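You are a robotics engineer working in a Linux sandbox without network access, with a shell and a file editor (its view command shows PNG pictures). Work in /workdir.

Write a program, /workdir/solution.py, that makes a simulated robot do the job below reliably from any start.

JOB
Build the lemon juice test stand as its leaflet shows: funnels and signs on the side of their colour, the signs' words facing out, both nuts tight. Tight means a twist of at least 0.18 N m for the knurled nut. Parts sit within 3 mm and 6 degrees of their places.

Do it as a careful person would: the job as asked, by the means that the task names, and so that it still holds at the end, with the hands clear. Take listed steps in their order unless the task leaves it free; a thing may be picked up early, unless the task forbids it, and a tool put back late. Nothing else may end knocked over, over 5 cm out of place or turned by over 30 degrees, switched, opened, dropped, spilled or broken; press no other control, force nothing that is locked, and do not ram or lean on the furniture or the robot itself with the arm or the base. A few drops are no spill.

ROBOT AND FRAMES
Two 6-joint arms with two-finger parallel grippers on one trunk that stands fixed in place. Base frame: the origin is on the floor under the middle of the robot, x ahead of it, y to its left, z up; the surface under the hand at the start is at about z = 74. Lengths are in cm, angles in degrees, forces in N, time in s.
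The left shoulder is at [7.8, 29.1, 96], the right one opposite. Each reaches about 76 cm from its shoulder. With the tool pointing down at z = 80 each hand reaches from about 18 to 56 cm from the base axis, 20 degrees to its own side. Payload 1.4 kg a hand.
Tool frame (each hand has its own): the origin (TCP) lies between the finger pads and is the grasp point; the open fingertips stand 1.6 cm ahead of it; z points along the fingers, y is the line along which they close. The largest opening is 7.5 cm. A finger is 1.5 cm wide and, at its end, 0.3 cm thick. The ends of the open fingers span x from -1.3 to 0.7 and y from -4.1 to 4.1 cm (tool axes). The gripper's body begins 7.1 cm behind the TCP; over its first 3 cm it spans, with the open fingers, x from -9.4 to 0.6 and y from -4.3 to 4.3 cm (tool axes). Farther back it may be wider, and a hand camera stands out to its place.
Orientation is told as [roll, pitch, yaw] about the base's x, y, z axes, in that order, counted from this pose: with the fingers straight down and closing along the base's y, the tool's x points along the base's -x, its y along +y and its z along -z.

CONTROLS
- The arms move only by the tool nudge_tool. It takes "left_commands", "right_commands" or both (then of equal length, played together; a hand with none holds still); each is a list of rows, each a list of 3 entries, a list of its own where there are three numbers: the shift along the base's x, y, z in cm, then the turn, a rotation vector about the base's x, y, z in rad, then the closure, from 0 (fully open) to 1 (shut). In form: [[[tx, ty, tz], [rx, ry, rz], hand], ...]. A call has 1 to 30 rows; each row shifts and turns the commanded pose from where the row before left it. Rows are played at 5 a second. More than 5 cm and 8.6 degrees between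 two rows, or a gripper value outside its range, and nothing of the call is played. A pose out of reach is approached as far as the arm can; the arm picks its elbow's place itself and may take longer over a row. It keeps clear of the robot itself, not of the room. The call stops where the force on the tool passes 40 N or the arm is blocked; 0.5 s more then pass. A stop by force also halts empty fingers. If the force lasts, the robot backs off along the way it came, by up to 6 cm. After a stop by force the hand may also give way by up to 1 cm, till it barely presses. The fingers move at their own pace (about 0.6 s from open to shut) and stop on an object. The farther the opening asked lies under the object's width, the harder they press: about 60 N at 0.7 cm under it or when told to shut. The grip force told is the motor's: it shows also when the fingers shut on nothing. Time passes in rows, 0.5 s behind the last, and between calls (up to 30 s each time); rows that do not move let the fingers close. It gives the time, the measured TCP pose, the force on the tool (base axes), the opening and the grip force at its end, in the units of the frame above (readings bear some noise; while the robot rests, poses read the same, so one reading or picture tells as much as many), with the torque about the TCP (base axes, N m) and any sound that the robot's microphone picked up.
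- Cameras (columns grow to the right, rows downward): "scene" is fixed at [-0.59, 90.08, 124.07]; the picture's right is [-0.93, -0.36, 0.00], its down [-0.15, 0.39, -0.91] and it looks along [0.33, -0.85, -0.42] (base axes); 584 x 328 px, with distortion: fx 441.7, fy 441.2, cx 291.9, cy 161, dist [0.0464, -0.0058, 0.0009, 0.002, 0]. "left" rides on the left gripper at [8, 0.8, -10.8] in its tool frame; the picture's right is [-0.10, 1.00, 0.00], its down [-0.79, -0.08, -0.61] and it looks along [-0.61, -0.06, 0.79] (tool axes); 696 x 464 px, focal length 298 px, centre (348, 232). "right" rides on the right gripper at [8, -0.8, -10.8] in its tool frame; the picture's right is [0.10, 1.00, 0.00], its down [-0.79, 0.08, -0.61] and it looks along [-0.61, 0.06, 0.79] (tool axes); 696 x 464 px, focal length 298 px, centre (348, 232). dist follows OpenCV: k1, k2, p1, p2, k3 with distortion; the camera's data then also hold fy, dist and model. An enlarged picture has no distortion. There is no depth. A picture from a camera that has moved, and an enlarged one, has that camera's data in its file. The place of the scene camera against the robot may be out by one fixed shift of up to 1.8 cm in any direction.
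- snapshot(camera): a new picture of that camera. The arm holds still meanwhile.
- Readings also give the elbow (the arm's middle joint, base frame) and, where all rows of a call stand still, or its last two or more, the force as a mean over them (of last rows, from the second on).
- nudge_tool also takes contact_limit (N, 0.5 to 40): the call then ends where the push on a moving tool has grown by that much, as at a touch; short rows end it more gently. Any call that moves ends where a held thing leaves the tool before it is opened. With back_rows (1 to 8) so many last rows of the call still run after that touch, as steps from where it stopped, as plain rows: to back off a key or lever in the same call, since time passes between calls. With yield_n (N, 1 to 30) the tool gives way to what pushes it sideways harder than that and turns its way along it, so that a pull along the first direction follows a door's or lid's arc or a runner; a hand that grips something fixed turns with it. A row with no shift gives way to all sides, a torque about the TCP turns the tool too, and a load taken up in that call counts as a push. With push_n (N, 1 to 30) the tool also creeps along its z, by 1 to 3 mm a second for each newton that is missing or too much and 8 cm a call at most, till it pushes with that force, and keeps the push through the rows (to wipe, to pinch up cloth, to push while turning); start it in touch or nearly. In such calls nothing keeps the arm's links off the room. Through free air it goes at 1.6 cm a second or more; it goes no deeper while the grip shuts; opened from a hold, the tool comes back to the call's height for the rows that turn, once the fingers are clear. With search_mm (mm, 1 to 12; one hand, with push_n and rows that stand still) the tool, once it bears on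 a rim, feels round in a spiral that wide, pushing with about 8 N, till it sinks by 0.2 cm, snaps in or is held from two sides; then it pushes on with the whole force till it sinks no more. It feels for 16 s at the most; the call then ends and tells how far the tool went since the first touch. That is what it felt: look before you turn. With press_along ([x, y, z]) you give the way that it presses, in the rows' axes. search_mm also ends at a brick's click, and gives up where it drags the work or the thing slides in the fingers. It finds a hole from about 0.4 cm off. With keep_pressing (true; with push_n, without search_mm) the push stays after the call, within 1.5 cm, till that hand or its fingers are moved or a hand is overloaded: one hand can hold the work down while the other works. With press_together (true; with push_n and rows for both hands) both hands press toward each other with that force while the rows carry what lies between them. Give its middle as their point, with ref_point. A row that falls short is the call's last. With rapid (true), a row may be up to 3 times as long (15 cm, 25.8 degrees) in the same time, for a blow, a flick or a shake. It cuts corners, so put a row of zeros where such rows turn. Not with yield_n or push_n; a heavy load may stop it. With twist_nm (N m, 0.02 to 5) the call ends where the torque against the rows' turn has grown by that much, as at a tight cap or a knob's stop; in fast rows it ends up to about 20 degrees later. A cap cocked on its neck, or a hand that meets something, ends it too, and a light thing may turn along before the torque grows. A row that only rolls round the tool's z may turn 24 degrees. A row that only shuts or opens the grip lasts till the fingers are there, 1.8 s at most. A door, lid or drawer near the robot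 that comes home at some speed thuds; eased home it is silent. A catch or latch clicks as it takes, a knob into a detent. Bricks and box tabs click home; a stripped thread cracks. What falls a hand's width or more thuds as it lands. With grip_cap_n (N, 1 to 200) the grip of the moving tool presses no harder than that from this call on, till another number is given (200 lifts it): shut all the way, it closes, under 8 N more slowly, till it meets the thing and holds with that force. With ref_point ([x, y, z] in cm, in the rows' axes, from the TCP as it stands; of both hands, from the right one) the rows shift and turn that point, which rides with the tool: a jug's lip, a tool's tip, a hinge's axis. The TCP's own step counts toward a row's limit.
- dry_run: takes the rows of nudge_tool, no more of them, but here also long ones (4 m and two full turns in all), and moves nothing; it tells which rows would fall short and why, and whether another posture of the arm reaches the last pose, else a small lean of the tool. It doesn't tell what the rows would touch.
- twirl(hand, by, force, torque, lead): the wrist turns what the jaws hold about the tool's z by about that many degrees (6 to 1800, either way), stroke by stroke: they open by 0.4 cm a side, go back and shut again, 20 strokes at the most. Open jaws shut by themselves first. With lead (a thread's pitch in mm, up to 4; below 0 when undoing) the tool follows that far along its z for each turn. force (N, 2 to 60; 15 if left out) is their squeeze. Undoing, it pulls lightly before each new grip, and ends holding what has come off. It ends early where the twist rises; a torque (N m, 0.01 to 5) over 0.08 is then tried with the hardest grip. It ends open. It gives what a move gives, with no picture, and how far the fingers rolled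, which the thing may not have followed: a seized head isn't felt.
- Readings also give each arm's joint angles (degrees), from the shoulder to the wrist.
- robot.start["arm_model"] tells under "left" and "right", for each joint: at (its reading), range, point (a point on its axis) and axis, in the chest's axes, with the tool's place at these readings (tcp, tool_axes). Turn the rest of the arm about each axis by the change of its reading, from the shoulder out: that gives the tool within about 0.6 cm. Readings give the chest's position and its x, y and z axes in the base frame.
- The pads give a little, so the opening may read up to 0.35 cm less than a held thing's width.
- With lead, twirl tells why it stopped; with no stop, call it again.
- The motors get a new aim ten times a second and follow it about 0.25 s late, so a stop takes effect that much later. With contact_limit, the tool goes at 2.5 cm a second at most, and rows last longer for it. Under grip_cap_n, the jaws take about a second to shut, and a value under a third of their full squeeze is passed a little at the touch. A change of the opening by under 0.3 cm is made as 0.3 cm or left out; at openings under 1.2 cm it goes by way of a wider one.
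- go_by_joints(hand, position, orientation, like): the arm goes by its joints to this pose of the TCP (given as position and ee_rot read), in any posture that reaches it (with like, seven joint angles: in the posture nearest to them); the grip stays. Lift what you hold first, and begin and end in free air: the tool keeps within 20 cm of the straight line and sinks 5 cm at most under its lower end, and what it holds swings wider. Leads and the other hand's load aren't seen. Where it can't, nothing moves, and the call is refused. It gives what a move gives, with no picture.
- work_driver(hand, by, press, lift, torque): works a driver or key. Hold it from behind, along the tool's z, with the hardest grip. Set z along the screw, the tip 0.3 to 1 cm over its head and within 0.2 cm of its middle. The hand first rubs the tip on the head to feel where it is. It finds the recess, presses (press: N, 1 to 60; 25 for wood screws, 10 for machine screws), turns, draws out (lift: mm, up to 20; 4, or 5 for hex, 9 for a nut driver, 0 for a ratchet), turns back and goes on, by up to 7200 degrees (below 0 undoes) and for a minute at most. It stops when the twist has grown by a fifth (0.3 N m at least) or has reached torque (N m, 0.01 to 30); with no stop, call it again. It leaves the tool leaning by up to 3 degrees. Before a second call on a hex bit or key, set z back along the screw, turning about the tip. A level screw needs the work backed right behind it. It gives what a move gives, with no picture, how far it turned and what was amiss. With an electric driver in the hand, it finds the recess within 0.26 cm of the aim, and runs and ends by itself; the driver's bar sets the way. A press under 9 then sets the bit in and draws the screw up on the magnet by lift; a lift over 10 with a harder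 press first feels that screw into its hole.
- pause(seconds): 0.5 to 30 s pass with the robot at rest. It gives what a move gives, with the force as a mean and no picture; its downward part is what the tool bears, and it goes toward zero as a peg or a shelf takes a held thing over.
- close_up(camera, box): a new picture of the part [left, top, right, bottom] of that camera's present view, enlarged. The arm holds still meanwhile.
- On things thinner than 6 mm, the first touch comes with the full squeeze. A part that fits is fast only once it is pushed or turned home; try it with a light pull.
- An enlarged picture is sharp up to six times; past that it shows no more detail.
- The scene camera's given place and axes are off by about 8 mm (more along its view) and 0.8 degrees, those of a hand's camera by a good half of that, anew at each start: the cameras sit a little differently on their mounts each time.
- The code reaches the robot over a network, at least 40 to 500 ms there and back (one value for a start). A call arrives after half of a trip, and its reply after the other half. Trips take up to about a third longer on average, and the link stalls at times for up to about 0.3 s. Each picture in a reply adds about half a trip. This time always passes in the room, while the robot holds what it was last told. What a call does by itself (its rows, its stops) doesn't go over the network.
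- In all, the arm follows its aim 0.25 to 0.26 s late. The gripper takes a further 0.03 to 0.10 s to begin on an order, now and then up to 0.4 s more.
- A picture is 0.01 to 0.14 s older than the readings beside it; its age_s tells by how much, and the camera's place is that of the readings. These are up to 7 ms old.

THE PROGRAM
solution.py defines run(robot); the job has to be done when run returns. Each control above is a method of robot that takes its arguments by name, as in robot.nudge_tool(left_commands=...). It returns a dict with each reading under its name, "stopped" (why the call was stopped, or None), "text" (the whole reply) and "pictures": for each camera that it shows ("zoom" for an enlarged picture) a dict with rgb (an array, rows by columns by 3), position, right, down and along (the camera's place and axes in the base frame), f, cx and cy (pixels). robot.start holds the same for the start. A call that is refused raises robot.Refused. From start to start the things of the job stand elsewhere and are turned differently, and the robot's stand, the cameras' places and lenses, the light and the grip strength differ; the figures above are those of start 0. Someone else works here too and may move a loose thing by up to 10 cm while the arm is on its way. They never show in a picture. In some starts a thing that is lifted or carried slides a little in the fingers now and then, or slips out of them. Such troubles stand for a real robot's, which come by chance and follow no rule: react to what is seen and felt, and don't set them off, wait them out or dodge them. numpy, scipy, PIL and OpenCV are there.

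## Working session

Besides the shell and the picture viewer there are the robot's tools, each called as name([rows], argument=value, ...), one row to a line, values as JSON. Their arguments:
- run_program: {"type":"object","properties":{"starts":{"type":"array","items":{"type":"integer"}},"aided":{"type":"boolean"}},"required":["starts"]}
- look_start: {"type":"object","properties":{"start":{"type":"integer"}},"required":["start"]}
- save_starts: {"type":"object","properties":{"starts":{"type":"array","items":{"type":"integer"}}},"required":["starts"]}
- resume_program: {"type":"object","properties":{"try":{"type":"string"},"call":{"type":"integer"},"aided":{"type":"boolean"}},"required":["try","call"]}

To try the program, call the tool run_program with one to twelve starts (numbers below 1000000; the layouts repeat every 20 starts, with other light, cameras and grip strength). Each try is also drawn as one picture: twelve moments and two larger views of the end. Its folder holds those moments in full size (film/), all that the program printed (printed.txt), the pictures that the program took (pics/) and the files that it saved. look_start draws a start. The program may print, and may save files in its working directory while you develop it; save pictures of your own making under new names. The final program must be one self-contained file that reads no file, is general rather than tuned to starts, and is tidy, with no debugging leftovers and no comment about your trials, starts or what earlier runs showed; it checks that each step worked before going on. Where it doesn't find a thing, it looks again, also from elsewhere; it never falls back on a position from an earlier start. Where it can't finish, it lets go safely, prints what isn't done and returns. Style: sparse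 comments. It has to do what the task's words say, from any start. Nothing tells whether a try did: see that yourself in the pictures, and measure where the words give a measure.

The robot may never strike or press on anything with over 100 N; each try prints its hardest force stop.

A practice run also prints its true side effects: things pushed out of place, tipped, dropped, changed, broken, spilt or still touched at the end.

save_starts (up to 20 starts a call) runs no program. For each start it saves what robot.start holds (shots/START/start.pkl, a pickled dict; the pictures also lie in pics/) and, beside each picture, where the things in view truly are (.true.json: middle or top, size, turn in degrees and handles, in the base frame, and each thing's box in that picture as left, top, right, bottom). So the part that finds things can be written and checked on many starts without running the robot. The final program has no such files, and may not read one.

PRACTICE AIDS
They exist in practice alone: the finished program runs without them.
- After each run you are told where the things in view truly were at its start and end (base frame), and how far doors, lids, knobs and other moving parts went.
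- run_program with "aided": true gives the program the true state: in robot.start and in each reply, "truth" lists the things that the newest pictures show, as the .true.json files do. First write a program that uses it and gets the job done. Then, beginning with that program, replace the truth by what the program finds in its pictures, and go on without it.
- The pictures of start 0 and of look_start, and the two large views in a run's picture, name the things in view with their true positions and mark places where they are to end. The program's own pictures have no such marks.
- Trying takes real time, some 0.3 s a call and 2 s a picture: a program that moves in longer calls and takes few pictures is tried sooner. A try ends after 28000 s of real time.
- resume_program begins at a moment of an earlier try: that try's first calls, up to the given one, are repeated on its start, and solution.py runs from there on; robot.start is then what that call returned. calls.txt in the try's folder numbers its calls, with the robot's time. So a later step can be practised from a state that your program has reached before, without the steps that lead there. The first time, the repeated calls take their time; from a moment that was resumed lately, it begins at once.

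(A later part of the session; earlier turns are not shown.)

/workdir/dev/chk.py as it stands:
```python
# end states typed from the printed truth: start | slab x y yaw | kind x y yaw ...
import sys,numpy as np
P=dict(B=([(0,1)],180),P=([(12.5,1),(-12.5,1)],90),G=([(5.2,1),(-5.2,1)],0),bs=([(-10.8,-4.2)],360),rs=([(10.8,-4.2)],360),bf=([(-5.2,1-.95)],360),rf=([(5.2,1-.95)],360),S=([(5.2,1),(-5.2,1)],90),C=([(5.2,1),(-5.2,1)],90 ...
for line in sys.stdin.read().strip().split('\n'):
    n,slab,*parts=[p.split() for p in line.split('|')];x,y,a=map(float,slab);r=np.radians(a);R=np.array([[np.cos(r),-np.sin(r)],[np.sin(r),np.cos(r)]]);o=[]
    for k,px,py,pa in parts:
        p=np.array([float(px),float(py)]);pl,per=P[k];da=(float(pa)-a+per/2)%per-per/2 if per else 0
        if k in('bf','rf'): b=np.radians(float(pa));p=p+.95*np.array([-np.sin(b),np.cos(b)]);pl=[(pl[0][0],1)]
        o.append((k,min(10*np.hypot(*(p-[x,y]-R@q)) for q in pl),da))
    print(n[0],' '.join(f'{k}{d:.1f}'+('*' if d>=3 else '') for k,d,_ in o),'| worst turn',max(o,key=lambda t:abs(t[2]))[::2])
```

run_program(starts=[276,277,278,279,280,283,285,287,288,289,291,353])

```text
start 276: the program ran to its end; ended at 2100 s after 922 calls; force stops 0; side effects: none; picture: runs/071_start276/film.png
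truly, at the start (base frame, cm): marble slab middle [49.2, 11.6, 75.1], turned -87.0 degrees; funnel bridge middle [32.5, 11.2, 74.6], turned -88.0 degrees; square post middle [50.5, 40.8, 81.4], turned -91.0 degrees; test glass middle [22.4, 17.8, 77.8], turned 78.0 degrees; blue sign middle [44.6, 32.9, 77.7], turned -91.0 degrees; blue funnel middle [57.2, -27.9, 76.7], turned 72.0 degrees; pip sieve middle [34.6, -16.1, 75.6], turned 25.0 degrees; reamer cone middle [22.7, 3.8, 76.7], turned 164.0 degrees; square post middle [50.4, 33.6, 81.4], turned -91.0 degrees; test glass middle [37.6, 37.9, 77.8], turned 58.0 degrees; red sign middle [44.7, 41.7, 77.7], turned -91.0 degrees; red funnel middle [51.1, -12.1, 76.7], turned -99.0 degrees; pip sieve middle [34.7, -30.5, 75.6], turned 97.0 degrees; reamer cone middle [24.2, -19.1, 76.7], turned 15.0 degrees; knurled nut middle [28.9, 51.6, 74.8], turned -150.0 degrees; knurled nut middle [56.4, 40.4, 74.8], turned -71.0 degrees
truly, at the end (base frame, cm): marble slab middle [49.2, 11.6, 75.1], turned -87.0 degrees; funnel bridge middle [50.2, 11.7, 87.0], turned -87.0 degrees; square post middle [49.6, 24.1, 81.6], turned -89.0 degrees; test glass middle [50.4, 6.5, 79.3], turned 171.0 degrees; blue sign middle [44.6, 22.1, 77.5], turned -87.0 degrees; blue funnel middle [49.0, 16.8, 87.9], turned -88.0 degrees; pip sieve middle [50.6, 6.5, 91.2], turned 93.0 degrees; reamer cone middle [50.6, 6.5, 92.7], turned 93.0 degrees; square post middle [50.9, -0.8, 81.6], turned -89.0 degrees; test glass middle [49.9, 16.9, 79.3], turned 31.0 degrees; red sign middle [45.6, 0.6, 77.5], turned -87.0 degrees; red funnel middle [49.6, 6.4, 87.9], turned -87.0 degrees; pip sieve middle [50.0, 16.8, 91.2], turned -177.0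 degrees; reamer cone middle [50.1, 16.8, 92.7], turned 93.0 degrees; knurled nut middle [49.6, 24.1, 88.4], turned 11.0 degrees; knurled nut middle [50.9, -0.8, 88.4], turned -81.0 degrees
The stand is built.

start 277: the program ran to its end; ended at 1938 s after 974 calls; force stops 0; side effects: none; picture: runs/071_start277/film.png
truly, at the start (base frame, cm): marble slab middle [51.7, -1.5, 75.1], turned -95.0 degrees; funnel bridge middle [33.4, -1.1, 74.6], turned 76.0 degrees; square post middle [53.3, 29.4, 81.4], turned -94.0 degrees; test glass middle [57.8, 41.5, 77.8], turned 97.0 degrees; blue sign middle [46.9, 21.8, 77.7], turned -94.0 degrees; blue funnel middle [57.2, -36.8, 76.7], turned -97.0 degrees; pip sieve middle [40.0, -26.0, 75.6], turned -72.0 degrees; reamer cone middle [29.6, -21.2, 76.7], turned -116.0 degrees; square post middle [52.8, 22.2, 81.4], turned -94.0 degrees; test glass middle [30.6, 31.3, 77.8], turned -173.0 degrees; red sign middle [47.6, 30.6, 77.7], turned -94.0 degrees; red funnel middle [55.6, -24.0, 76.7], turned -106.0 degrees; pip sieve middle [41.4, -43.9, 75.6], turned -159.0 degrees; reamer cone middle [55.2, -48.5, 76.7], turned 119.0 degrees; knurled nut middle [41.0, 17.3, 74.8], turned 141.0 degrees; knurled nut middle [63.9, 39.2, 74.8], turned 81.0 degrees
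truly, at the end (base frame, cm): marble slab middle [51.7, -1.5, 75.1], turned -95.0 degrees; funnel bridge middle [52.7, -1.6, 87.0], turned 85.0 degrees; square post middle [53.8, 10.8, 81.6], turned -98.0 degrees; test glass middle [53.1, 3.6, 79.3], turned 62.0 degrees; blue sign middle [48.5, 9.5, 77.5], turned -95.0 degrees; blue funnel middle [52.3, 3.8, 87.9], turned -97.0 degrees; pip sieve middle [52.3, -6.7, 91.2], turned -95.0 degrees; reamer cone middle [52.4, -6.7, 92.7], turned -95.0 degrees; square post middle [51.7, -14.1, 81.6], turned 173.0 degrees; test glass middle [52.3, -6.8, 79.3], turned -164.0 degrees; red sign middle [46.6, -11.9, 77.5], turned -94.0 degrees; red funnel middle [51.4, -6.6, 87.9], turned -95.0 degrees; pip sieve middle [53.3, 3.7, 91.2], turned 174.0 degrees; reamer cone middle [53.3, 3.7, 92.7], turned 174.0 degrees; knurled nut middle [51.7, -14.1, 88.4], turned -43.0 degrees; knurled nut middle [53.8, 10.8, 88.4], turned 9.0 degrees
truly, parts that move: right fridge door turns from 0 (shut) to 100 (open) degrees: 0 at the start, 0 to 0 on the way, 0 at the end
The stand is built.

start 278: the program ran to its end; ended at 1962 s after 880 calls; force stops 0; side effects: none; picture: runs/071_start278/film.png
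truly, at the start (base frame, cm): marble slab middle [48.4, 1.6, 75.1], turned -91.0 degrees; funnel bridge middle [33.3, 3.9, 74.6], turned -97.0 degrees; square post middle [52.6, 32.9, 81.4], turned -93.0 degrees; test glass middle [28.0, 22.7, 77.8], turned 75.0 degrees; blue sign middle [46.3, 25.3, 77.7], turned -93.0 degrees; blue funnel middle [64.9, -39.6, 76.7], turned -104.0 degrees; pip sieve middle [38.1, -22.4, 75.6], turned -90.0 degrees; reamer cone middle [46.0, -31.5, 76.7], turned 104.0 degrees; square post middle [52.2, 25.7, 81.4], turned -93.0 degrees; test glass middle [38.7, 22.8, 77.8], turned -106.0 degrees; red sign middle [46.9, 34.1, 77.7], turned -93.0 degrees; red funnel middle [52.2, -19.4, 76.7], turned -89.0 degrees; pip sieve middle [41.3, -41.0, 75.6], turned 98.0 degrees; reamer cone middle [27.9, -15.6, 76.7], turned -140.0 degrees; knurled nut middle [29.9, 43.2, 74.8], turned 101.0 degrees; knurled nut middle [33.8, 33.2, 74.8], turned -10.0 degrees
truly, at the end (base frame, cm): marble slab middle [48.4, 1.6, 75.1], turned -91.0 degrees; funnel bridge middle [49.4, 1.5, 87.0], turned -91.0 degrees; square post middle [49.6, 14.0, 81.6], turned -93.0 degrees; test glass middle [49.4, 6.8, 79.3], turned 90.0 degrees; blue sign middle [44.4, 12.4, 77.5], turned -91.0 degrees; blue funnel middle [48.6, 6.8, 87.9], turned -91.0 degrees; pip sieve middle [49.4, -3.6, 91.2], turned -92.0 degrees; reamer cone middle [49.7, 6.9, 92.7], turned 179.0 degrees; square post middle [49.2, -10.9, 81.6], turned 178.0 degrees; test glass middle [49.3, -3.6, 79.3], turned -121.0 degrees; red sign middle [44.0, -9.1, 77.5], turned -91.0 degrees; red funnel middle [48.4, -3.6, 87.9], turned -91.0 degrees; pip sieve middle [49.6, 6.8, 91.2], turned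 89.0 degrees; reamer cone middle [49.4, -3.5, 92.7], turned 179.0 degrees; knurled nut middle [49.6, 14.0, 88.4], turned -93.0 degrees; knurled nut middle [49.2, -10.9, 88.4], turned -86.0 degrees
The stand is built.

start 279: the program ran to its end; ended at 2119 s after 984 calls; force stops 0; side effects: none; picture: runs/071_start279/film.png
truly, at the start (base frame, cm): marble slab middle [54.9, 7.7, 75.1], turned -85.0 degrees; funnel bridge middle [43.1, 7.7, 74.6], turned -91.0 degrees; square post middle [61.0, 39.3, 81.4], turned -111.0 degrees; test glass middle [72.7, 42.4, 77.8], turned -79.0 degrees; blue sign middle [52.7, 33.9, 77.7], turned -111.0 degrees; blue funnel middle [64.9, -34.3, 76.7], turned 176.0 degrees; pip sieve middle [49.3, -15.6, 75.6], turned -96.0 degrees; reamer cone middle [38.4, -33.7, 76.7], turned 50.0 degrees; square post middle [58.4, 32.6, 81.4], turned -111.0 degrees; test glass middle [42.9, 43.0, 77.8], turned 63.0 degrees; red sign middle [55.9, 42.1, 77.7], turned -111.0 degrees; red funnel middle [61.6, -15.7, 76.7], turned -90.0 degrees; pip sieve middle [49.4, -31.5, 75.6], turned -80.0 degrees; reamer cone middle [36.3, -11.2, 76.7], turned 170.0 degrees; knurled nut middle [34.9, 4.0, 74.8], turned 48.0 degrees; knurled nut middle [34.0, 33.6, 74.8], turned -13.0 degrees
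truly, at the end (base frame, cm): marble slab middle [54.9, 7.7, 75.1], turned -85.0 degrees; funnel bridge middle [55.8, 7.8, 87.0], turned -85.0 degrees; square post middle [54.8, 20.2, 81.6], turned -178.0 degrees; test glass middle [55.5, 12.9, 79.3], turned -45.0 degrees; blue sign middle [49.8, 18.0, 77.5], turned -85.0 degrees; blue funnel middle [54.4, 13.0, 87.9], turned -88.0 degrees; pip sieve middle [56.4, 2.5, 91.2], turned -85.0 degrees; reamer cone middle [55.5, 13.0, 92.7], turned -176.0 degrees; square post middle [57.0, -4.7, 81.6], turned -177.0 degrees; test glass middle [56.4, 2.5, 79.3], turned 21.0 degrees; red sign middle [51.7, -3.5, 77.5], turned -85.0 degrees; red funnel middle [55.4, 2.5, 87.9], turned -85.0 degrees; pip sieve middle [55.4, 13.0, 91.2], turned 4.0 degrees; reamer cone middle [56.3, 2.5, 92.7], turned -175.0 degrees; knurled nut middle [57.0, -4.7, 88.4], turned 2.0 degrees; knurled nut middle [54.8, 20.2, 88.4], turned 54.0 degrees
The stand is built.

start 280: the program ran to its end; ended at 2211 s after 1090 calls; force stops 0; side effects: none; picture: runs/071_start280/film.png
truly, at the start (base frame, cm): marble slab middle [44.0, 4.0, 75.1], turned -101.0 degrees; funnel bridge middle [30.9, 4.5, 74.6], turned -90.0 degrees; square post middle [52.0, 36.6, 81.4], turned -79.0 degrees; test glass middle [27.8, 44.2, 77.8], turned -43.0 degrees; blue sign middle [47.7, 27.7, 77.7], turned -79.0 degrees; blue funnel middle [66.7, -37.2, 76.7], turned -74.0 degrees; pip sieve middle [36.3, -21.1, 75.6], turned 177.0 degrees; reamer cone middle [21.5, 0.7, 76.7], turned 163.0 degrees; square post middle [53.3, 29.5, 81.4], turned -79.0 degrees; test glass middle [27.2, 35.2, 77.8], turned 159.0 degrees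; red sign middle [46.1, 36.3, 77.7], turned -79.0 degrees; red funnel middle [53.4, -21.8, 76.7], turned -118.0 degrees; pip sieve middle [30.1, -34.3, 75.6], turned -23.0 degrees; reamer cone middle [40.6, -33.1, 76.7], turned -130.0 degrees; knurled nut middle [35.6, 23.3, 74.8], turned -103.0 degrees; knurled nut middle [23.8, 7.9, 74.8], turned 1.0 degrees
truly, at the end (base frame, cm): marble slab middle [44.0, 4.0, 75.1], turned -101.0 degrees; funnel bridge middle [45.0, 3.8, 87.0], turned -101.0 degrees; square post middle [47.3, 16.0, 81.6], turned -103.0 degrees; test glass middle [45.9, 8.9, 79.3], turned -101.0 degrees; blue sign middle [41.9, 15.3, 77.5], turned -101.0 degrees; blue funnel middle [45.0, 9.2, 87.9], turned -102.0 degrees; pip sieve middle [44.0, -1.2, 91.2], turned -101.0 degrees; reamer cone middle [44.0, -1.1, 92.7], turned 169.0 degrees; square post middle [42.7, -8.5, 81.6], turned -103.0 degrees; test glass middle [44.0, -1.2, 79.3], turned 104.0 degrees; red sign middle [37.9, -5.9, 77.5], turned -101.0 degrees; red funnel middle [43.0, -1.0, 87.9], turned -103.0 degrees; pip sieve middle [45.9, 9.1, 91.2], turned -11.0 degrees; reamer cone middle [45.9, 9.2, 92.7], turned -100.0 degrees; knurled nut middle [47.3, 16.0, 88.4], turned 112.0 degrees; knurled nut middle [42.7, -8.5, 88.4], turned 10.0 degrees
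The stand is built.

start 283: the program ran to its end; ended at 2114 s after 1085 calls; force stops 0; side effects: none; picture: runs/071_start283/film.png
truly, at the start (base frame, cm): marble slab middle [58.3, -2.9, 75.1], turned -76.0 degrees; funnel bridge middle [38.9, -14.5, 74.6], turned -91.0 degrees; square post middle [62.1, 32.5, 81.4], turned -74.0 degrees; test glass middle [36.4, 6.2, 77.8], turned 34.0 degrees; blue sign middle [58.7, 23.2, 77.7], turned -74.0 degrees; blue funnel middle [63.3, -38.7, 76.7], turned -70.0 degrees; pip sieve middle [48.3, -27.5, 75.6], turned -89.0 degrees; reamer cone middle [38.7, -35.2, 76.7], turned -153.0 degrees; square post middle [64.1, 25.5, 81.4], turned -74.0 degrees; test glass middle [43.0, 16.4, 77.8], turned 123.0 degrees; red sign middle [56.3, 31.7, 77.7], turned -74.0 degrees; red funnel middle [60.0, -25.2, 76.7], turned -87.0 degrees; pip sieve middle [49.4, -47.3, 75.6], turned 26.0 degrees; reamer cone middle [35.6, -44.3, 76.7], turned 27.0 degrees; knurled nut middle [46.4, 27.3, 74.8], turned 107.0 degrees; knurled nut middle [36.8, 34.8, 74.8], turned -94.0 degrees
truly, at the end (base frame, cm): marble slab middle [58.3, -2.9, 75.1], turned -76.0 degrees; funnel bridge middle [59.2, -2.6, 87.0], turned -76.0 degrees; square post middle [56.2, 9.5, 81.6], turned -78.0 degrees; test glass middle [60.6, -7.6, 79.3], turned -12.0 degrees; blue sign middle [51.6, 6.6, 77.5], turned -76.0 degrees; blue funnel middle [57.0, 2.2, 87.9], turned -75.0 degrees; pip sieve middle [60.6, -7.6, 91.2], turned -75.0 degrees; reamer cone middle [60.6, -7.6, 92.7], turned -75.0 degrees; square post middle [62.4, -14.7, 81.6], turned -168.0 degrees; test glass middle [58.0, 2.4, 79.3], turned 121.0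 degrees; red sign middle [56.9, -14.4, 77.5], turned -76.0 degrees; red funnel middle [59.7, -7.9, 87.9], turned -74.0 degrees; pip sieve middle [57.9, 2.4, 91.2], turned 105.0 degrees; reamer cone middle [57.9, 2.5, 92.7], turned 106.0 degrees; knurled nut middle [62.4, -14.7, 88.4], turned 23.0 degrees; knurled nut middle [56.2, 9.5, 88.4], turned -160.0 degrees
The stand is built.

start 285: the program ran to its end; ended at 2559 s after 1179 calls; force stops 0; side effects: none; picture: runs/071_start285/film.png
truly, at the start (base frame, cm): marble slab middle [58.4, -1.2, 75.1], turned -77.0 degrees; funnel bridge middle [42.0, 1.1, 74.6], turned -96.0 degrees; square post middle [68.4, 31.9, 81.4], turned -90.0 degrees; test glass middle [38.9, 27.7, 77.8], turned -57.0 degrees; blue sign middle [62.7, 23.9, 77.7], turned -90.0 degrees; blue funnel middle [69.5, -43.1, 76.7], turned 81.0 degrees; pip sieve middle [42.1, -44.9, 75.6], turned -159.0 degrees; reamer cone middle [38.9, -30.5, 76.7], turned 129.0 degrees; square post middle [68.5, 24.7, 81.4], turned -90.0 degrees; test glass middle [51.0, 35.8, 77.8], turned 174.0 degrees; red sign middle [62.6, 32.7, 77.7], turned -90.0 degrees; red funnel middle [61.9, -24.5, 76.7], turned -83.0 degrees; pip sieve middle [48.9, -25.7, 75.6], turned 3.0 degrees; reamer cone middle [54.1, -50.5, 76.7], turned -141.0 degrees; knurled nut middle [45.3, 22.8, 74.8], turned -81.0 degrees; knurled nut middle [33.7, 12.4, 74.8], turned -95.0 degrees
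truly, at the end (base frame, cm): marble slab middle [58.4, -1.2, 75.1], turned -77.0 degrees; funnel bridge middle [59.4, -1.0, 87.0], turned -77.0 degrees; square post middle [56.7, 11.2, 81.6], turned -170.0 degrees; test glass middle [60.6, -6.1, 79.3], turned -91.0 degrees; blue sign middle [52.0, 8.4, 77.5], turned -77.0 degrees; blue funnel middle [57.4, 4.0, 87.9], turned -78.0 degrees; pip sieve middle [58.4, 4.2, 91.2], turned -168.0 degrees; reamer cone middle [60.7, -6.0, 92.7], turned -169.0 degrees; square post middle [62.1, -13.2, 81.6], turned -170.0 degrees; test glass middle [58.3, 4.2, 79.3], turned 140.0 degrees; red sign middle [56.7, -12.7, 77.5], turned -78.0 degrees; red funnel middle [59.7, -6.2, 87.9], turned -77.0 degrees; pip sieve middle [60.7, -6.0, 91.2], turned 12.0 degrees; reamer cone middle [58.4, 4.2, 92.7], turned -78.0 degrees; knurled nut middle [56.7, 11.2, 88.4], turned -120.0 degrees; knurled nut middle [62.1, -13.2, 88.4], turned -177.0 degrees
The stand is built.

start 287: the program ran to its end; ended at 2117 s after 1024 calls; force stops 0; side effects: none; picture: runs/071_start287/film.png
truly, at the start (base frame, cm): marble slab middle [54.9, 2.7, 75.1], turned -75.0 degrees; funnel bridge middle [36.5, 1.5, 74.6], turned -91.0 degrees; square post middle [60.2, 32.2, 81.4], turned -94.0 degrees; test glass middle [32.3, 22.5, 77.8], turned -73.0 degrees; blue sign middle [53.9, 24.7, 77.7], turned -94.0 degrees; blue funnel middle [75.3, -34.0, 76.7], turned -168.0 degrees; pip sieve middle [39.6, -19.6, 75.6], turned 176.0 degrees; reamer cone middle [25.8, -27.3, 76.7], turned 147.0 degrees; square post middle [59.8, 25.1, 81.4], turned -94.0 degrees; test glass middle [42.4, 34.1, 77.8], turned -138.0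 degrees; red sign middle [54.5, 33.4, 77.7], turned -94.0 degrees; red funnel middle [55.6, -21.5, 76.7], turned 173.0 degrees; pip sieve middle [51.0, -34.0, 75.6], turned 165.0 degrees; reamer cone middle [36.8, -44.2, 76.7], turned -48.0 degrees; knurled nut middle [43.3, 43.3, 74.8], turned -138.0 degrees; knurled nut middle [26.7, 12.0, 74.8], turned -108.0 degrees
truly, at the end (base frame, cm): marble slab middle [54.9, 2.7, 75.1], turned -75.0 degrees; funnel bridge middle [55.8, 2.9, 87.0], turned -75.0 degrees; square post middle [52.7, 15.0, 81.6], turned -78.0 degrees; test glass middle [57.2, -2.1, 79.3], turned -57.0 degrees; blue sign middle [48.1, 12.0, 77.5], turned -75.0 degrees; blue funnel middle [53.7, 7.8, 87.9], turned -73.0 degrees; pip sieve middle [57.1, -2.0, 91.2], turned -164.0 degrees; reamer cone middle [57.2, -2.1, 92.7], turned -164.0 degrees; square post middle [59.1, -9.1, 81.6], turned -167.0 degrees; test glass middle [54.5, 8.0, 79.3], turned 179.0 degrees; red sign middle [53.6, -8.8, 77.5], turned -76.0 degrees; red funnel middle [56.3, -2.3, 87.9], turned -75.0 degrees; pip sieve middle [54.6, 8.0, 91.2], turned -165.0 degrees; reamer cone middle [54.6, 8.0, 92.7], turned 15.0 degrees; knurled nut middle [52.7, 15.0, 88.4], turned 141.0 degrees; knurled nut middle [59.1, -9.1, 88.4], turned 151.0 degrees
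The stand is built.

start 288: the program ran to its end; ended at 2048 s after 1032 calls; force stops 0; side effects: none; picture: runs/071_start288/film.png
truly, at the start (base frame, cm): marble slab middle [52.3, 8.3, 75.1], turned 99.0 degrees; funnel bridge middle [34.4, -13.3, 74.6], turned -86.0 degrees; square post middle [60.2, 44.1, 81.4], turned -70.0 degrees; test glass middle [36.0, 23.8, 77.8], turned -20.0 degrees; blue sign middle [57.4, 34.6, 77.7], turned -70.0 degrees; blue funnel middle [61.4, -30.3, 76.7], turned -100.0 degrees; pip sieve middle [48.9, -15.7, 75.6], turned -67.0 degrees; reamer cone middle [54.3, -40.4, 76.7], turned 140.0 degrees; square post middle [62.6, 37.3, 81.4], turned -70.0 degrees; test glass middle [75.6, 30.8, 77.8], turned 94.0 degrees; red sign middle [54.4, 42.9, 77.7], turned -70.0 degrees; red funnel middle [61.6, -15.5, 76.7], turned -93.0 degrees; pip sieve middle [48.5, -28.7, 75.6], turned -90.0 degrees; reamer cone middle [72.0, -26.9, 76.7], turned -92.0 degrees; knurled nut middle [45.0, 47.9, 74.8], turned -156.0 degrees; knurled nut middle [35.5, 30.9, 74.8], turned 5.0 degrees
truly, at the end (base frame, cm): marble slab middle [52.3, 8.3, 75.1], turned 99.0 degrees; funnel bridge middle [51.3, 8.1, 87.0], turned -81.0 degrees; square post middle [53.1, -4.2, 81.6], turned -84.0 degrees; test glass middle [50.4, 13.4, 79.3], turned -26.0 degrees; blue sign middle [58.1, -1.8, 77.5], turned 99.0 degrees; blue funnel middle [53.0, 3.1, 87.9], turned 100.0 degrees; pip sieve middle [50.6, 13.0, 91.2], turned 9.0 degrees; reamer cone middle [52.1, 2.9, 92.7], turned -170.0 degrees; square post middle [49.4, 20.5, 81.6], turned -84.0 degrees; test glass middle [52.0, 3.0, 79.3], turned 58.0 degrees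; red sign middle [54.8, 19.7, 77.5], turned 99.0 degrees; red funnel middle [51.5, 13.3, 87.9], turned 99.0 degrees; pip sieve middle [52.1, 2.9, 91.2], turned -80.0 degrees; reamer cone middle [50.6, 13.0, 92.7], turned -82.0 degrees; knurled nut middle [53.1, -4.2, 88.4], turned 98.0 degrees; knurled nut middle [49.4, 20.5, 88.4], turned 40.0 degrees
The stand is built.

start 289: the program ran to its end; ended at 1806 s after 985 calls; force stops 0; side effects: none; picture: runs/071_start289/film.png
truly, at the start (base frame, cm): marble slab middle [55.0, 8.3, 75.1], turned -81.0 degrees; funnel bridge middle [39.3, 5.6, 74.6], turned -97.0 degrees; square post middle [55.7, 37.7, 81.4], turned -90.0 degrees; test glass middle [38.8, 44.4, 77.8], turned 39.0 degrees; blue sign middle [49.9, 29.7, 77.7], turned -90.0 degrees; blue funnel middle [59.5, -37.7, 76.7], turned 129.0 degrees; pip sieve middle [41.3, -17.3, 75.6], turned -75.0 degrees; reamer cone middle [28.9, -10.3, 76.7], turned 172.0 degrees; square post middle [55.7, 30.5, 81.4], turned -90.0 degrees; test glass middle [32.5, 25.1, 77.8], turned 109.0 degrees; red sign middle [49.9, 38.5, 77.7], turned -90.0 degrees; red funnel middle [57.1, -14.4, 76.7], turned -80.0 degrees; pip sieve middle [40.6, -28.9, 75.6], turned -97.0 degrees; reamer cone middle [29.9, -20.4, 76.7], turned -113.0 degrees; knurled nut middle [38.7, 28.6, 74.8], turned 49.0 degrees; knurled nut middle [28.1, 11.5, 74.8], turned -154.0 degrees
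truly, at the end (base frame, cm): marble slab middle [55.0, 8.3, 75.1], turned -81.0 degrees; funnel bridge middle [55.9, 8.4, 87.0], turned -81.0 degrees; square post middle [54.1, 20.8, 81.6], turned -84.0 degrees; test glass middle [55.3, 13.5, 79.3], turned -13.0 degrees; blue sign middle [49.2, 18.2, 77.5], turned -81.0 degrees; blue funnel middle [54.2, 13.5, 87.9], turned -84.0 degrees; pip sieve middle [56.7, 3.2, 91.2], turned 8.0 degrees; reamer cone middle [56.7, 3.2, 92.7], turned -172.0 degrees; square post middle [57.8, -4.0, 81.6], turned -174.0 degrees; test glass middle [56.8, 3.2, 79.3], turned 101.0 degrees; red sign middle [52.5, -3.0, 77.5], turned -82.0 degrees; red funnel middle [55.8, 3.2, 87.9], turned -82.0 degrees; pip sieve middle [55.1, 13.6, 91.2], turned 7.0 degrees; reamer cone middle [55.2, 13.7, 92.7], turned -83.0 degrees; knurled nut middle [54.1, 20.8, 88.4], turned -137.0 degrees; knurled nut middle [57.8, -4.0, 88.4], turned 124.0 degrees
The stand is built.

start 291: the program ran to its end; ended at 2551 s after 1276 calls; force stops 0; side effects: none; picture: runs/071_start291/film.png
truly, at the start (base frame, cm): marble slab middle [58.0, -1.2, 75.1], turned 80.0 degrees; funnel bridge middle [41.0, 0.0, 74.6], turned -95.0 degrees; square post middle [61.7, 33.3, 81.4], turned -93.0 degrees; test glass middle [30.5, -6.9, 77.8], turned -15.0 degrees; blue sign middle [55.5, 25.6, 77.7], turned -93.0 degrees; blue funnel middle [71.3, -45.9, 76.7], turned 121.0 degrees; pip sieve middle [50.5, -24.3, 75.6], turned -109.0 degrees; reamer cone middle [31.7, -15.3, 76.7], turned -78.0 degrees; square post middle [61.3, 26.1, 81.4], turned -93.0 degrees; test glass middle [76.3, 28.4, 77.8], turned -35.0 degrees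; red sign middle [55.9, 34.4, 77.7], turned -93.0 degrees; red funnel middle [65.0, -30.8, 76.7], turned 86.0 degrees; pip sieve middle [45.6, -47.4, 75.6], turned 3.0 degrees; reamer cone middle [37.8, -30.0, 76.7], turned 153.0 degrees; knurled nut middle [41.1, 17.7, 74.8], turned -1.0 degrees; knurled nut middle [39.2, 35.1, 74.8], turned 98.0 degrees
truly, at the end (base frame, cm): marble slab middle [58.0, -1.2, 75.1], turned 80.0 degrees; funnel bridge middle [57.0, -1.1, 87.0], turned -100.0 degrees; square post middle [54.8, -13.3, 81.6], turned -102.0 degrees; test glass middle [57.8, 4.1, 79.3], turned 21.0 degrees; blue sign middle [60.2, -12.6, 77.5], turned 80.0 degrees; blue funnel middle [57.0, -6.4, 87.9], turned 79.0 degrees; pip sieve middle [58.0, 4.0, 91.2], turned -100.0 degrees; reamer cone middle [58.1, 4.0, 92.7], turned -10.0 degrees; square post middle [59.1, 11.3, 81.6], turned -102.0 degrees; test glass middle [56.1, -6.0, 79.3], turned -43.0 degrees; red sign middle [64.0, 8.8, 77.5], turned 80.0 degrees; red funnel middle [58.9, 3.9, 87.9], turned 79.0 degrees; pip sieve middle [56.1, -6.3, 91.2], turned -11.0 degrees; reamer cone middle [56.1, -6.2, 92.7], turned 169.0 degrees; knurled nut middle [59.1, 11.3, 88.4], turned -19.0 degrees; knurled nut middle [54.8, -13.3, 88.4], turned -168.0 degrees
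The stand is built.

start 353: the program ran to its end; ended at 2256 s after 1220 calls; force stops 0; side effects: none; picture: runs/071_start353/film.png
truly, at the start (base frame, cm): marble slab middle [63.7, 3.2, 75.1], turned 94.0 degrees; funnel bridge middle [47.8, 8.5, 74.6], turned -77.0 degrees; square post middle [65.9, 32.9, 81.4], turned -93.0 degrees; test glass middle [42.6, 30.6, 77.8], turned 28.0 degrees; blue sign middle [59.7, 25.2, 77.7], turned -93.0 degrees; blue funnel middle [68.9, -35.6, 76.7], turned 107.0 degrees; pip sieve middle [52.6, -24.9, 75.6], turned -69.0 degrees; reamer cone middle [45.6, -13.4, 76.7], turned -91.0 degrees; square post middle [65.5, 25.7, 81.4], turned -93.0 degrees; test glass middle [52.3, 35.1, 77.8], turned -139.0 degrees; red sign middle [60.1, 34.0, 77.7], turned -93.0 degrees; red funnel middle [67.7, -22.1, 76.7], turned 124.0 degrees; pip sieve middle [52.7, -43.4, 75.6], turned 151.0 degrees; reamer cone middle [35.3, -4.6, 76.7], turned -138.0 degrees; knurled nut middle [52.6, 27.6, 74.8], turned -127.0 degrees; knurled nut middle [42.7, 43.1, 74.8], turned -141.0 degrees
truly, at the end (base frame, cm): marble slab middle [63.7, 3.3, 75.1], turned 94.0 degrees; funnel bridge middle [62.7, 3.2, 87.0], turned -86.0 degrees; square post middle [63.5, -9.2, 81.6], turned -178.0 degrees; test glass middle [63.1, -2.0, 79.3], turned 1.0 degrees; blue sign middle [68.6, -7.3, 77.5], turned 94.0 degrees; blue funnel middle [63.9, -1.9, 87.9], turned 94.0 degrees; pip sieve middle [62.3, 8.4, 91.2], turned 3.0 degrees; reamer cone middle [62.3, 8.4, 92.7], turned 3.0 degrees; square post middle [61.9, 15.6, 81.6], turned -88.0 degrees; test glass middle [62.3, 8.4, 79.3], turned -166.0 degrees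; red sign middle [67.3, 14.4, 77.5], turned 93.0 degrees; red funnel middle [63.3, 8.5, 87.9], turned 95.0 degrees; pip sieve middle [63.0, -2.0, 91.2], turned -176.0 degrees; reamer cone middle [63.0, -2.0, 92.7], turned -176.0 degrees; knurled nut middle [61.9, 15.6, 88.4], turned -170.0 degrees; knurled nut middle [63.5, -9.2, 88.4], turned 129.0 degrees
The stand is built.
```

```bash
cd /workdir && python3 dev/chk.py <<'EOF'
276|49.2 11.6 -87|B 50.2 11.7 -87|P 49.6 24.1 -89|P 50.9 -0.8 -89|G 50.4 6.5 0|G 49.9 16.9 0|bs 44.6 22.1 -87|rs 45.6 0.6 -87|bf 49.0 16.8 -88|rf 49.6 6.4 -87|S 50.6 6.5 93|S 50.0 16.8 -177|C 50.6 6.5 93|C 50.1 16.8 93
277|51.7 -1.5 -95|B 52.7 -1.6 85|P 53.8 10.8 -98|P 51.7 -14.1 173|G 53.1 3.6 0|G 52.3 -6.8 0|bs 48.5 9.5 -95|rs 46.6 -11.9 -94|bf 52.3 3.8 -97|rf 51.4 -6.6 -95|S 52.3 -6.7 -95|S 53.3 3.7 174|C 52.4 -6.7 -95|C 53.3 3.7 174
278|48.4 1.6 -91|B 49.4 1.5 -91|P 49.6 14.0 -93|P 49.2 -10.9 178|G 49.4 6.8 0|G 49.3 -3.6 0|bs 44.4 12.4 -91|rs 44.0 -9.1 -91|bf 48.6 6.8 -91|rf 48.4 -3.6 -91|S 49.4 -3.6 -92|S 49.6 6.8 89|C 49.7 6.9 179|C 49.4 -3.5 179
279|54.9 7.7 -85|B 55.8 7.8 -85|P 54.8 20.2 -178|P 57.0 -4.7 -177|G 55.5 12.9 0|G 56.4 2.5 0|bs 49.8 18.0 -85|rs 51.7 -3.5 -85|bf 54.4 13.0 -88|rf 55.4 2.5 -85|S 56.4 2.5 -85|S 55.4 13.0 4|C 55.5 13.0 -176|C 56.3 2.5 -175
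280|44.0 4.0 -101|B 45.0 3.8 -101|P 47.3 16.0 -103|P 42.7 -8.5 -103|G 45.9 8.9 0|G 44.0 -1.2 0|bs 41.9 15.3 -101|rs 37.9 -5.9 -101|bf 45.0 9.2 -102|rf 43.0 -1.0 -103|S 44.0 -1.2 -101|S 45.9 9.1 -11|C 44.0 -1.1 169|C 45.9 9.2 -100
283|58.3 -2.9 -76|B 59.2 -2.6 -76|P 56.2 9.5 -78|P 62.4 -14.7 -168|G 60.6 -7.6 0|G 58.0 2.4 0|bs 51.6 6.6 -76|rs 56.9 -14.4 -76|bf 57.0 2.2 -75|rf 59.7 -7.9 -74|S 60.6 -7.6 -75|S 57.9 2.4 105|C 60.6 -7.6 -75|C 57.9 2.5 106
285|58.4 -1.2 -77|B 59.4 -1.0 -77|P 56.7 11.2 -170|P 62.1 -13.2 -170|G 60.6 -6.1 0|G 58.3 4.2 0|bs 52.0 8.4 -77|rs 56.7 -12.7 -78|bf 57.4 4.0 -78|rf 59.7 -6.2 -77|S 58.4 4.2 -168|S 60.7 -6.0 12|C 60.7 -6.0 -169|C 58.4 4.2 -78
287|54.9 2.7 -75|B 55.8 2.9 -75|P 52.7 15.0 -78|P 59.1 -9.1 -167|G 57.2 -2.1 0|G 54.5 8.0 0|bs 48.1 12.0 -75|rs 53.6 -8.8 -76|bf 53.7 7.8 -73|rf 56.3 -2.3 -75|S 57.1 -2.0 -164|S 54.6 8.0 -165|C 57.2 -2.1 -164|C 54.6 8.0 15
288|52.3 8.3 99|B 51.3 8.1 -81|P 53.1 -4.2 -84|P 49.4 20.5 -84|G 50.4 13.4 0|G 52.0 3.0 0|bs 58.1 -1.8 99|rs 54.8 19.7 99|bf 53.0 3.1 100|rf 51.5 13.3 99|S 50.6 13.0 9|S 52.1 2.9 -80|C 52.1 2.9 -170|C 50.6 13.0 -82
289|55.0 8.3 -81|B 55.9 8.4 -81|P 54.1 20.8 -84|P 57.8 -4.0 -174|G 55.3 13.5 0|G 56.8 3.2 0|bs 49.2 18.2 -81|rs 52.5 -3.0 -82|bf 54.2 13.5 -84|rf 55.8 3.2 -82|S 56.7 3.2 8|S 55.1 13.6 7|C 56.7 3.2 -172|C 55.2 13.7 -83
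291|58.0 -1.2 80|B 57.0 -1.1 -100|P 54.8 -13.3 -102|P 59.1 11.3 -102|G 57.8 4.1 0|G 56.1 -6.0 0|bs 60.2 -12.6 80|rs 64.0 8.8 80|bf 57.0 -6.4 79|rf 58.9 3.9 79|S 58.0 4.0 -100|S 56.1 -6.3 -11|C 58.1 4.0 -10|C 56.1 -6.2 169
353|63.7 3.3 94|B 62.7 3.2 -86|P 63.5 -9.2 -178|P 61.9 15.6 -88|G 63.1 -2.0 0|G 62.3 8.4 0|bs 68.6 -7.3 94|rs 67.3 14.4 93|bf 63.9 -1.9 94|rf 63.3 8.5 95|S 62.3 8.4 3|S 63.0 -2.0 -176|C 62.3 8.4 3|C 63.0 -2.0 -176
EOF
head -3 runs/071_start280/calls.txt; grep -h -v -E "^[0-9]+ [0-9.]+ s (nudge_tool|snapshot|close_up|go_by_joints)$" runs/071_*/calls.txt | sort | uniq -c | sort -rn | head -20; ls runs/071_start280 runs/071_start280/pics | head -20
```

```text
276 B0.5 P0.7 P0.6 G0.8 G0.6 bs1.7 rs0.3 bf0.3 rf0.8 S1.4 S0.9 C1.4 C1.8 | worst turn ('P', -2.0)
277 B0.1 P0.7 P1.1 G0.5 G0.7 bs1.3 rs0.3 bf1.3 rf1.3 S0.9 S1.8 C1.7 C1.8 | worst turn ('P', -3.0)
278 B0.8 P0.8 P0.2 G0.9 G0.2 bs0.7 rs0.3 bf0.6 rf0.4 S0.9 S1.1 C2.4 C1.5 | worst turn ('P', -2.0)
279 B1.0 P0.4 P0.4 G0.9 G1.2 bs1.0 rs0.9 bf1.1 rf0.2 S1.2 S0.5 C0.7 C1.2 | worst turn ('P', -3.0)
280 B0.2 P1.0 P1.1 G0.8 G1.0 bs1.1 rs1.3 bf1.0 rf1.0 S1.0 S2.0 C2.0 C3.0 | worst turn ('P', -2.0)
283 B0.9 P0.5 P1.4 G1.3 G0.2 bs0.4 rs0.6 bf1.1 rf1.1 S1.3 S1.1 C1.3 C1.6 | worst turn ('P', -2.0)
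285 B0.4 P1.4 P1.0 G0.8 G1.4 bs1.2 rs0.5 bf1.6 rf1.0 S2.2 S1.6 C1.6 C2.2 | worst turn ('P', -3.0)
287 B0.9 P0.8 P0.2 G0.4 G0.3 bs0.7 rs0.4 bf1.3 rf0.1 S1.3 S0.8 C0.4 C0.8 | worst turn ('P', -3.0)
288 B0.5 P1.7 P0.4 G1.6 G1.3 bs1.0 rs0.9 bf1.0 rf1.4 S3.0 S1.1 C1.1 C3.0 | worst turn ('P', -3.0)
289 B1.0 P0.7 P1.8 G1.6 G1.2 bs1.2 rs0.5 bf0.3 rf0.6 S1.6 S0.7 C1.6 C1.1 | worst turn ('P', -3.0)
291 B0.8 P0.6 P0.9 G1.2 G1.5 bs0.7 rs0.9 bf0.8 rf0.5 S1.3 S1.5 C2.0 C0.5 | worst turn ('P', -2.0)
353 B0.3 P0.8 P1.2 G0.6 G0.4 bs1.3 rs1.7 bf1.1 rf0.1 S0.4 S0.8 C0.4 C0.8 | worst turn ('P', -2.0)
1 3.3 s nudge_tool
2 3.6 s snapshot
3 4.1 s snapshot
runs/071_start280:
calls.txt
film
film.png
pics
printed.txt
solution.py

runs/071_start280/pics:
000_left.json
000_left.png
000_right.json
000_right.png
000_scene.json
000_scene.png
002_left.json
002_left.png
003_right.json
003_right.png
006_left.json
```

```bash
cd /workdir && cmp solution.py /tmp/final_070.py && echo same && wc -l solution.py && ls -d runs/071_* && ls runs/071_276* | head -30 && for d in runs/071_*; do echo "== $d"; cat $d/printed.txt | tail -5; wc -l < $d/calls.txt; tail -1 $d/calls.txt | cut -c1-120; done
```

```text
same
2584 solution.py
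runs/071_start276
runs/071_start277
runs/071_start278
runs/071_start279
runs/071_start280
runs/071_start283
runs/071_start285
runs/071_start287
runs/071_start288
runs/071_start289
runs/071_start291
runs/071_start353
== runs/071_start276
The stand is built.
922
922 2099.9 s nudge_tool
== runs/071_start277
The stand is built.
974
974 1937.7 s nudge_tool
== runs/071_start278
The stand is built.
880
880 1962.1 s nudge_tool
== runs/071_start279
The stand is built.
984
984 2119.2 s nudge_tool
== runs/071_start280
The stand is built.
1090
1090 2211.1 s nudge_tool
== runs/071_start283
The stand is built.
1085
1085 2113.8 s nudge_tool
== runs/071_start285
The stand is built.
1179
1179 2558.6 s nudge_tool
== runs/071_start287
The stand is built.
1024
1024 2116.7 s nudge_tool
== runs/071_start288
The stand is built.
1032
1032 2047.8 s nudge_tool
== runs/071_start289
The stand is built.
985
985 1806.3 s nudge_tool
== runs/071_start291
The stand is built.
1276
1276 2550.9 s nudge_tool
== runs/071_start353
The stand is built.
1220
1220 2255.8 s nudge_toolls: cannot access 'runs/071_276*': No such file or directory
```

```bash
cd /workdir && cat dev/tr.sh; echo; for d in runs/070_*; do echo "$d $(wc -l < $d/calls.txt)"; done; head -20 $(ls -d runs/071_* | head -1)/calls.txt | cut -c1-220
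```

```text
for d in runs/$1_start*; do echo "== ${d##*_} $(grep -ac probe $d/say.txt) probes"; grep -a "TROUBLE\|DROP\|MISSED\|found again\|Error\|False$\|REFUSED\|SOUND\|STOP" $d/say.txt | grep -av "twist\|torque" | cut -c1-110 | uniq -c | head -${2:-8}; done

runs/070_start261 842
runs/070_start262 943
runs/070_start263 1058
runs/070_start264 914
runs/070_start265 1100
runs/070_start266 930
runs/070_start267 1060
runs/070_start269 1085
runs/070_start270 1026
runs/070_start272 955
runs/070_start274 854
runs/070_start275 1139
1 3.8 s nudge_tool
2 4.2 s snapshot
3 4.8 s snapshot
4 7.8 s nudge_tool
5 8.2 s snapshot
6 8.8 s snapshot
7 12.1 s nudge_tool
8 16.9 s nudge_tool
9 17.2 s snapshot
10 20.3 s nudge_tool
11 20.6 s snapshot
12 24.7 s nudge_tool
13 25.1 s snapshot
14 28.9 s nudge_tool
15 29.4 s snapshot
16 33.6 s nudge_tool
17 34.1 s snapshot
18 37.9 s nudge_tool
19 38.3 s snapshot
20 41.7 s nudge_tool
```

```bash
cd /workdir && ls runs/071_start291 && ls runs/071_start291/film | head -20 && ls runs/071_start291/pics | wc -l && ls runs/071_start291/pics | head -6 && cat runs/071_start291/pics/$(ls runs/071_start291/pics | grep json | head -1); echo; for d in runs/071_*; do echo "$d $(awk '{print $4}' $d/calls.txt | sort | uniq -c | tr '\n' ' ')"; done; sh dev/tr.sh 070 10
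```

```text
calls.txt
film
film.png
pics
printed.txt
solution.py
00_0s.png
01_59s.png
02_147s.png
03_251s.png
04_400s.png
05_611s.png
06_939s.png
07_1158s.png
08_1430s.png
09_1759s.png
10_2173s.png
11_2551s.png
608
000_left.json
000_left.png
000_right.json
000_right.png
000_scene.json
000_scene.png
{"position": [19.15, 46.01, 106.47], "right": [0.0798, 0.9968, -0.0077], "down": [0.8041, -0.0598, 0.5915], "along": [0.5891, -0.0535, -0.8063], "f": 298.4, "cx": 348.0, "cy": 232.0, "age_s": 0.013}
runs/071_start276     147 close_up      16 go_by_joints     668 nudge_tool      91 snapshot 
runs/071_start277     161 close_up      17 go_by_joints     705 nudge_tool      91 snapshot 
runs/071_start278     137 close_up      17 go_by_joints     631 nudge_tool      95 snapshot 
runs/071_start279     150 close_up      20 go_by_joints     715 nudge_tool      99 snapshot 
runs/071_start280     155 close_up      17 go_by_joints     805 nudge_tool     113 snapshot 
runs/071_start283     168 close_up      20 go_by_joints     804 nudge_tool      93 snapshot 
runs/071_start285     175 close_up      22 go_by_joints     886 nudge_tool      96 snapshot 
runs/071_start287     163 close_up      22 go_by_joints     745 nudge_tool      94 snapshot 
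runs/071_start288     168 close_up      16 go_by_joints     756 nudge_tool      92 snapshot 
runs/071_start289     150 close_up      18 go_by_joints     723 nudge_tool      94 snapshot 
runs/071_start291     191 close_up      28 go_by_joints     947 nudge_tool     110 snapshot 
runs/071_start353     182 close_up      26 go_by_joints     918 nudge_tool      94 snapshot 
== start261 15 probes
      1    STOP 450 stopped in row 30 (right hand): the held thing left the tool; the commanded pose is now the measur
      1     TROUBLE the nut is not where it was
      1     found again nut 1.27 [39.37 20.87 74.69] 0
== start262 15 probes
      1     TROUBLE the bridge is not where it was
      1     found again bridge 1.22 [26.6   0.67 74.88] 0
      1    STOP 793 stopped in row 24 (right hand): the held thing left the tool; the commanded pose is now the measur
      1     DROP sieve [29.28 -3.91 76.65]
      1     TROUBLE the sieve has slipped out
      1     found again sieve 1.28 [28.25 -4.74 75.44] 0
== start263 16 probes
      1     TROUBLE the glass is not where it was
      1     found again glass 1.22 [38.56 10.53 77.83] 0
== start264 16 probes
== start265 15 probes
== start266 16 probes
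      1     TROUBLE the nut is not where it was
      1     found again nut 1.4 [31.11 23.36 74.77] 0
      1     TROUBLE the red funnel is not where it was
      1     found again red funnel 1.17 [ 53.32 -27.8   76.7 ] 0
== start267 18 probes
      1     TROUBLE the slab can't be made out
      1     TROUBLE the nut is not where it was
      1     found again nut 1.33 [43.31 36.13 74.99] 0
== start269 17 probes
      1    STOP 124 stopped in row 10 (left hand): the held thing left the tool; the commanded pose is now the measure
      1     DROP glass [39.34 22.49 84.02]
      1     TROUBLE the glass has slipped out
      1     found again glass 1.32 [28.82 19.74 75.94] 87
== start270 16 probes
== start272 16 probes
== start274 16 probes
      1    STOP 479 stopped in row 26 (right hand): the held thing left the tool; the commanded pose is now the measur
== start275 16 probes
```

```bash
cd /workdir && sed -n 1,60p solution.py && grep -n "^def \|^class \|^    def " solution.py | wc -l && grep -n "print(" solution.py
```

```text
"""Builds the lemon juice test stand with two soft arms and their hand cameras.

Lengths are in cm and angles in degrees; poses are 4x4 matrices in the base frame.
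"""
import collections
import contextlib
import copy
import itertools

import cv2
import numpy as np
from scipy import ndimage
from scipy.linalg import eigh
from scipy.optimize import least_squares
from scipy.sparse.csgraph import dijkstra
from scipy.spatial import ConvexHull
from scipy.spatial.transform import Rotation

TABLE = 74.0
X, Y, Z = 0, 1, 2


class Trouble(Exception):
    """A step did not work out."""


class NoWay(Trouble):
    """A move can't be made; the arm has not stirred."""


class Astray(Trouble):
    """A part has left the fingers, or is not where it was thought to be."""


class Amiss(Trouble):
    """What a part is to go into does not show where it should, or does not take it."""


class Lost(Exception):
    """A part is nowhere to be found."""


# ---------------------------------------------------------------- geometry

def turn(axis, angle):
    a = np.radians(np.asarray(angle, float))
    T = np.tile(np.eye(4), a.shape + (1, 1))
    i, j = (axis + 1) % 3, (axis + 2) % 3
    T[..., i, i] = T[..., j, j] = np.cos(a)
    T[..., j, i], T[..., i, j] = np.sin(a), -np.sin(a)
    return T


def shift(x=0.0, y=0.0, z=0.0):
    p = np.stack(np.broadcast_arrays(x, y, z), -1)
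    T = np.tile(np.eye(4), p.shape[:-1] + (1, 1))
    T[..., :3, 3] = p
    return T


250
2581:        print(f"Stopped: {trouble}.")
2584:    print("Not done: " + ", ".join(left) if left else "The stand is built.")
```

```bash
cd /workdir && cat dev/chk.py; ls runs | sed 's/.*_start//' | sort -n | uniq | tr '\n' ' '
```

```text
# end states typed from the printed truth: start | slab x y yaw | kind x y yaw ...
import sys,numpy as np
P=dict(B=([(0,1)],180),P=([(12.5,1),(-12.5,1)],90),G=([(5.2,1),(-5.2,1)],0),bs=([(-10.8,-4.2)],360),rs=([(10.8,-4.2)],360),bf=([(-5.2,1-.95)],360),rf=([(5.2,1-.95)],360),S=([(5.2,1),(-5.2,1)],90),C=([(5.2,1),(-5.2,1)],90),N=([(12.5,1),(-12.5,1)],0))
for line in sys.stdin.read().strip().split('\n'):
    n,slab,*parts=[p.split() for p in line.split('|')];x,y,a=map(float,slab);r=np.radians(a);R=np.array([[np.cos(r),-np.sin(r)],[np.sin(r),np.cos(r)]]);o=[]
    for k,px,py,pa in parts:
        p=np.array([float(px),float(py)]);pl,per=P[k];da=(float(pa)-a+per/2)%per-per/2 if per else 0
        if k in('bf','rf'): b=np.radians(float(pa));p=p+.95*np.array([-np.sin(b),np.cos(b)]);pl=[(pl[0][0],1)]
        o.append((k,min(10*np.hypot(*(p-[x,y]-R@q)) for q in pl),da))
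    print(n[0],' '.join(f'{k}{d:.1f}'+('*' if d>=3 else '') for k,d,_ in o),'| worst turn',max(o,key=lambda t:abs(t[2]))[::2])
0 1 2 3 4 5 6 8 9 10 11 13 14 17 20 22 31 33 40 41 43 44 45 46 47 48 50 52 54 55 60 61 62 63 65 66 70 74 76 77 78 79 80 81 82 84 86 87 88 89 91 92 93 94 100 103 105 108 110 111 113 115 116 117 118 119 120 121 122 123 124 125 126 127 128 129 130 131 132 133 134 135 136 137 138 139 143 145 153 155 156 157 158 159 160 161 162 163 164 165 166 167 168 169 170 171 172 173 174 175 176 177 178 179 180 181 182 183 184 185 186 187 188 189 190 191 197 203 204 205 206 207 208 209 210 211 212 213 214 215 221 223 224 226 227 228 229 230 232 233 237 240 241 242 243 244 245 246 247 248 249 250 251 252 253 254 255 256 257 258 259 260 261 262 263 264 265 266 267 268 269 270 271 272 273 274 275 276 277 278 279 280 283 285 287 288 289 291 293 313 333 353 
```

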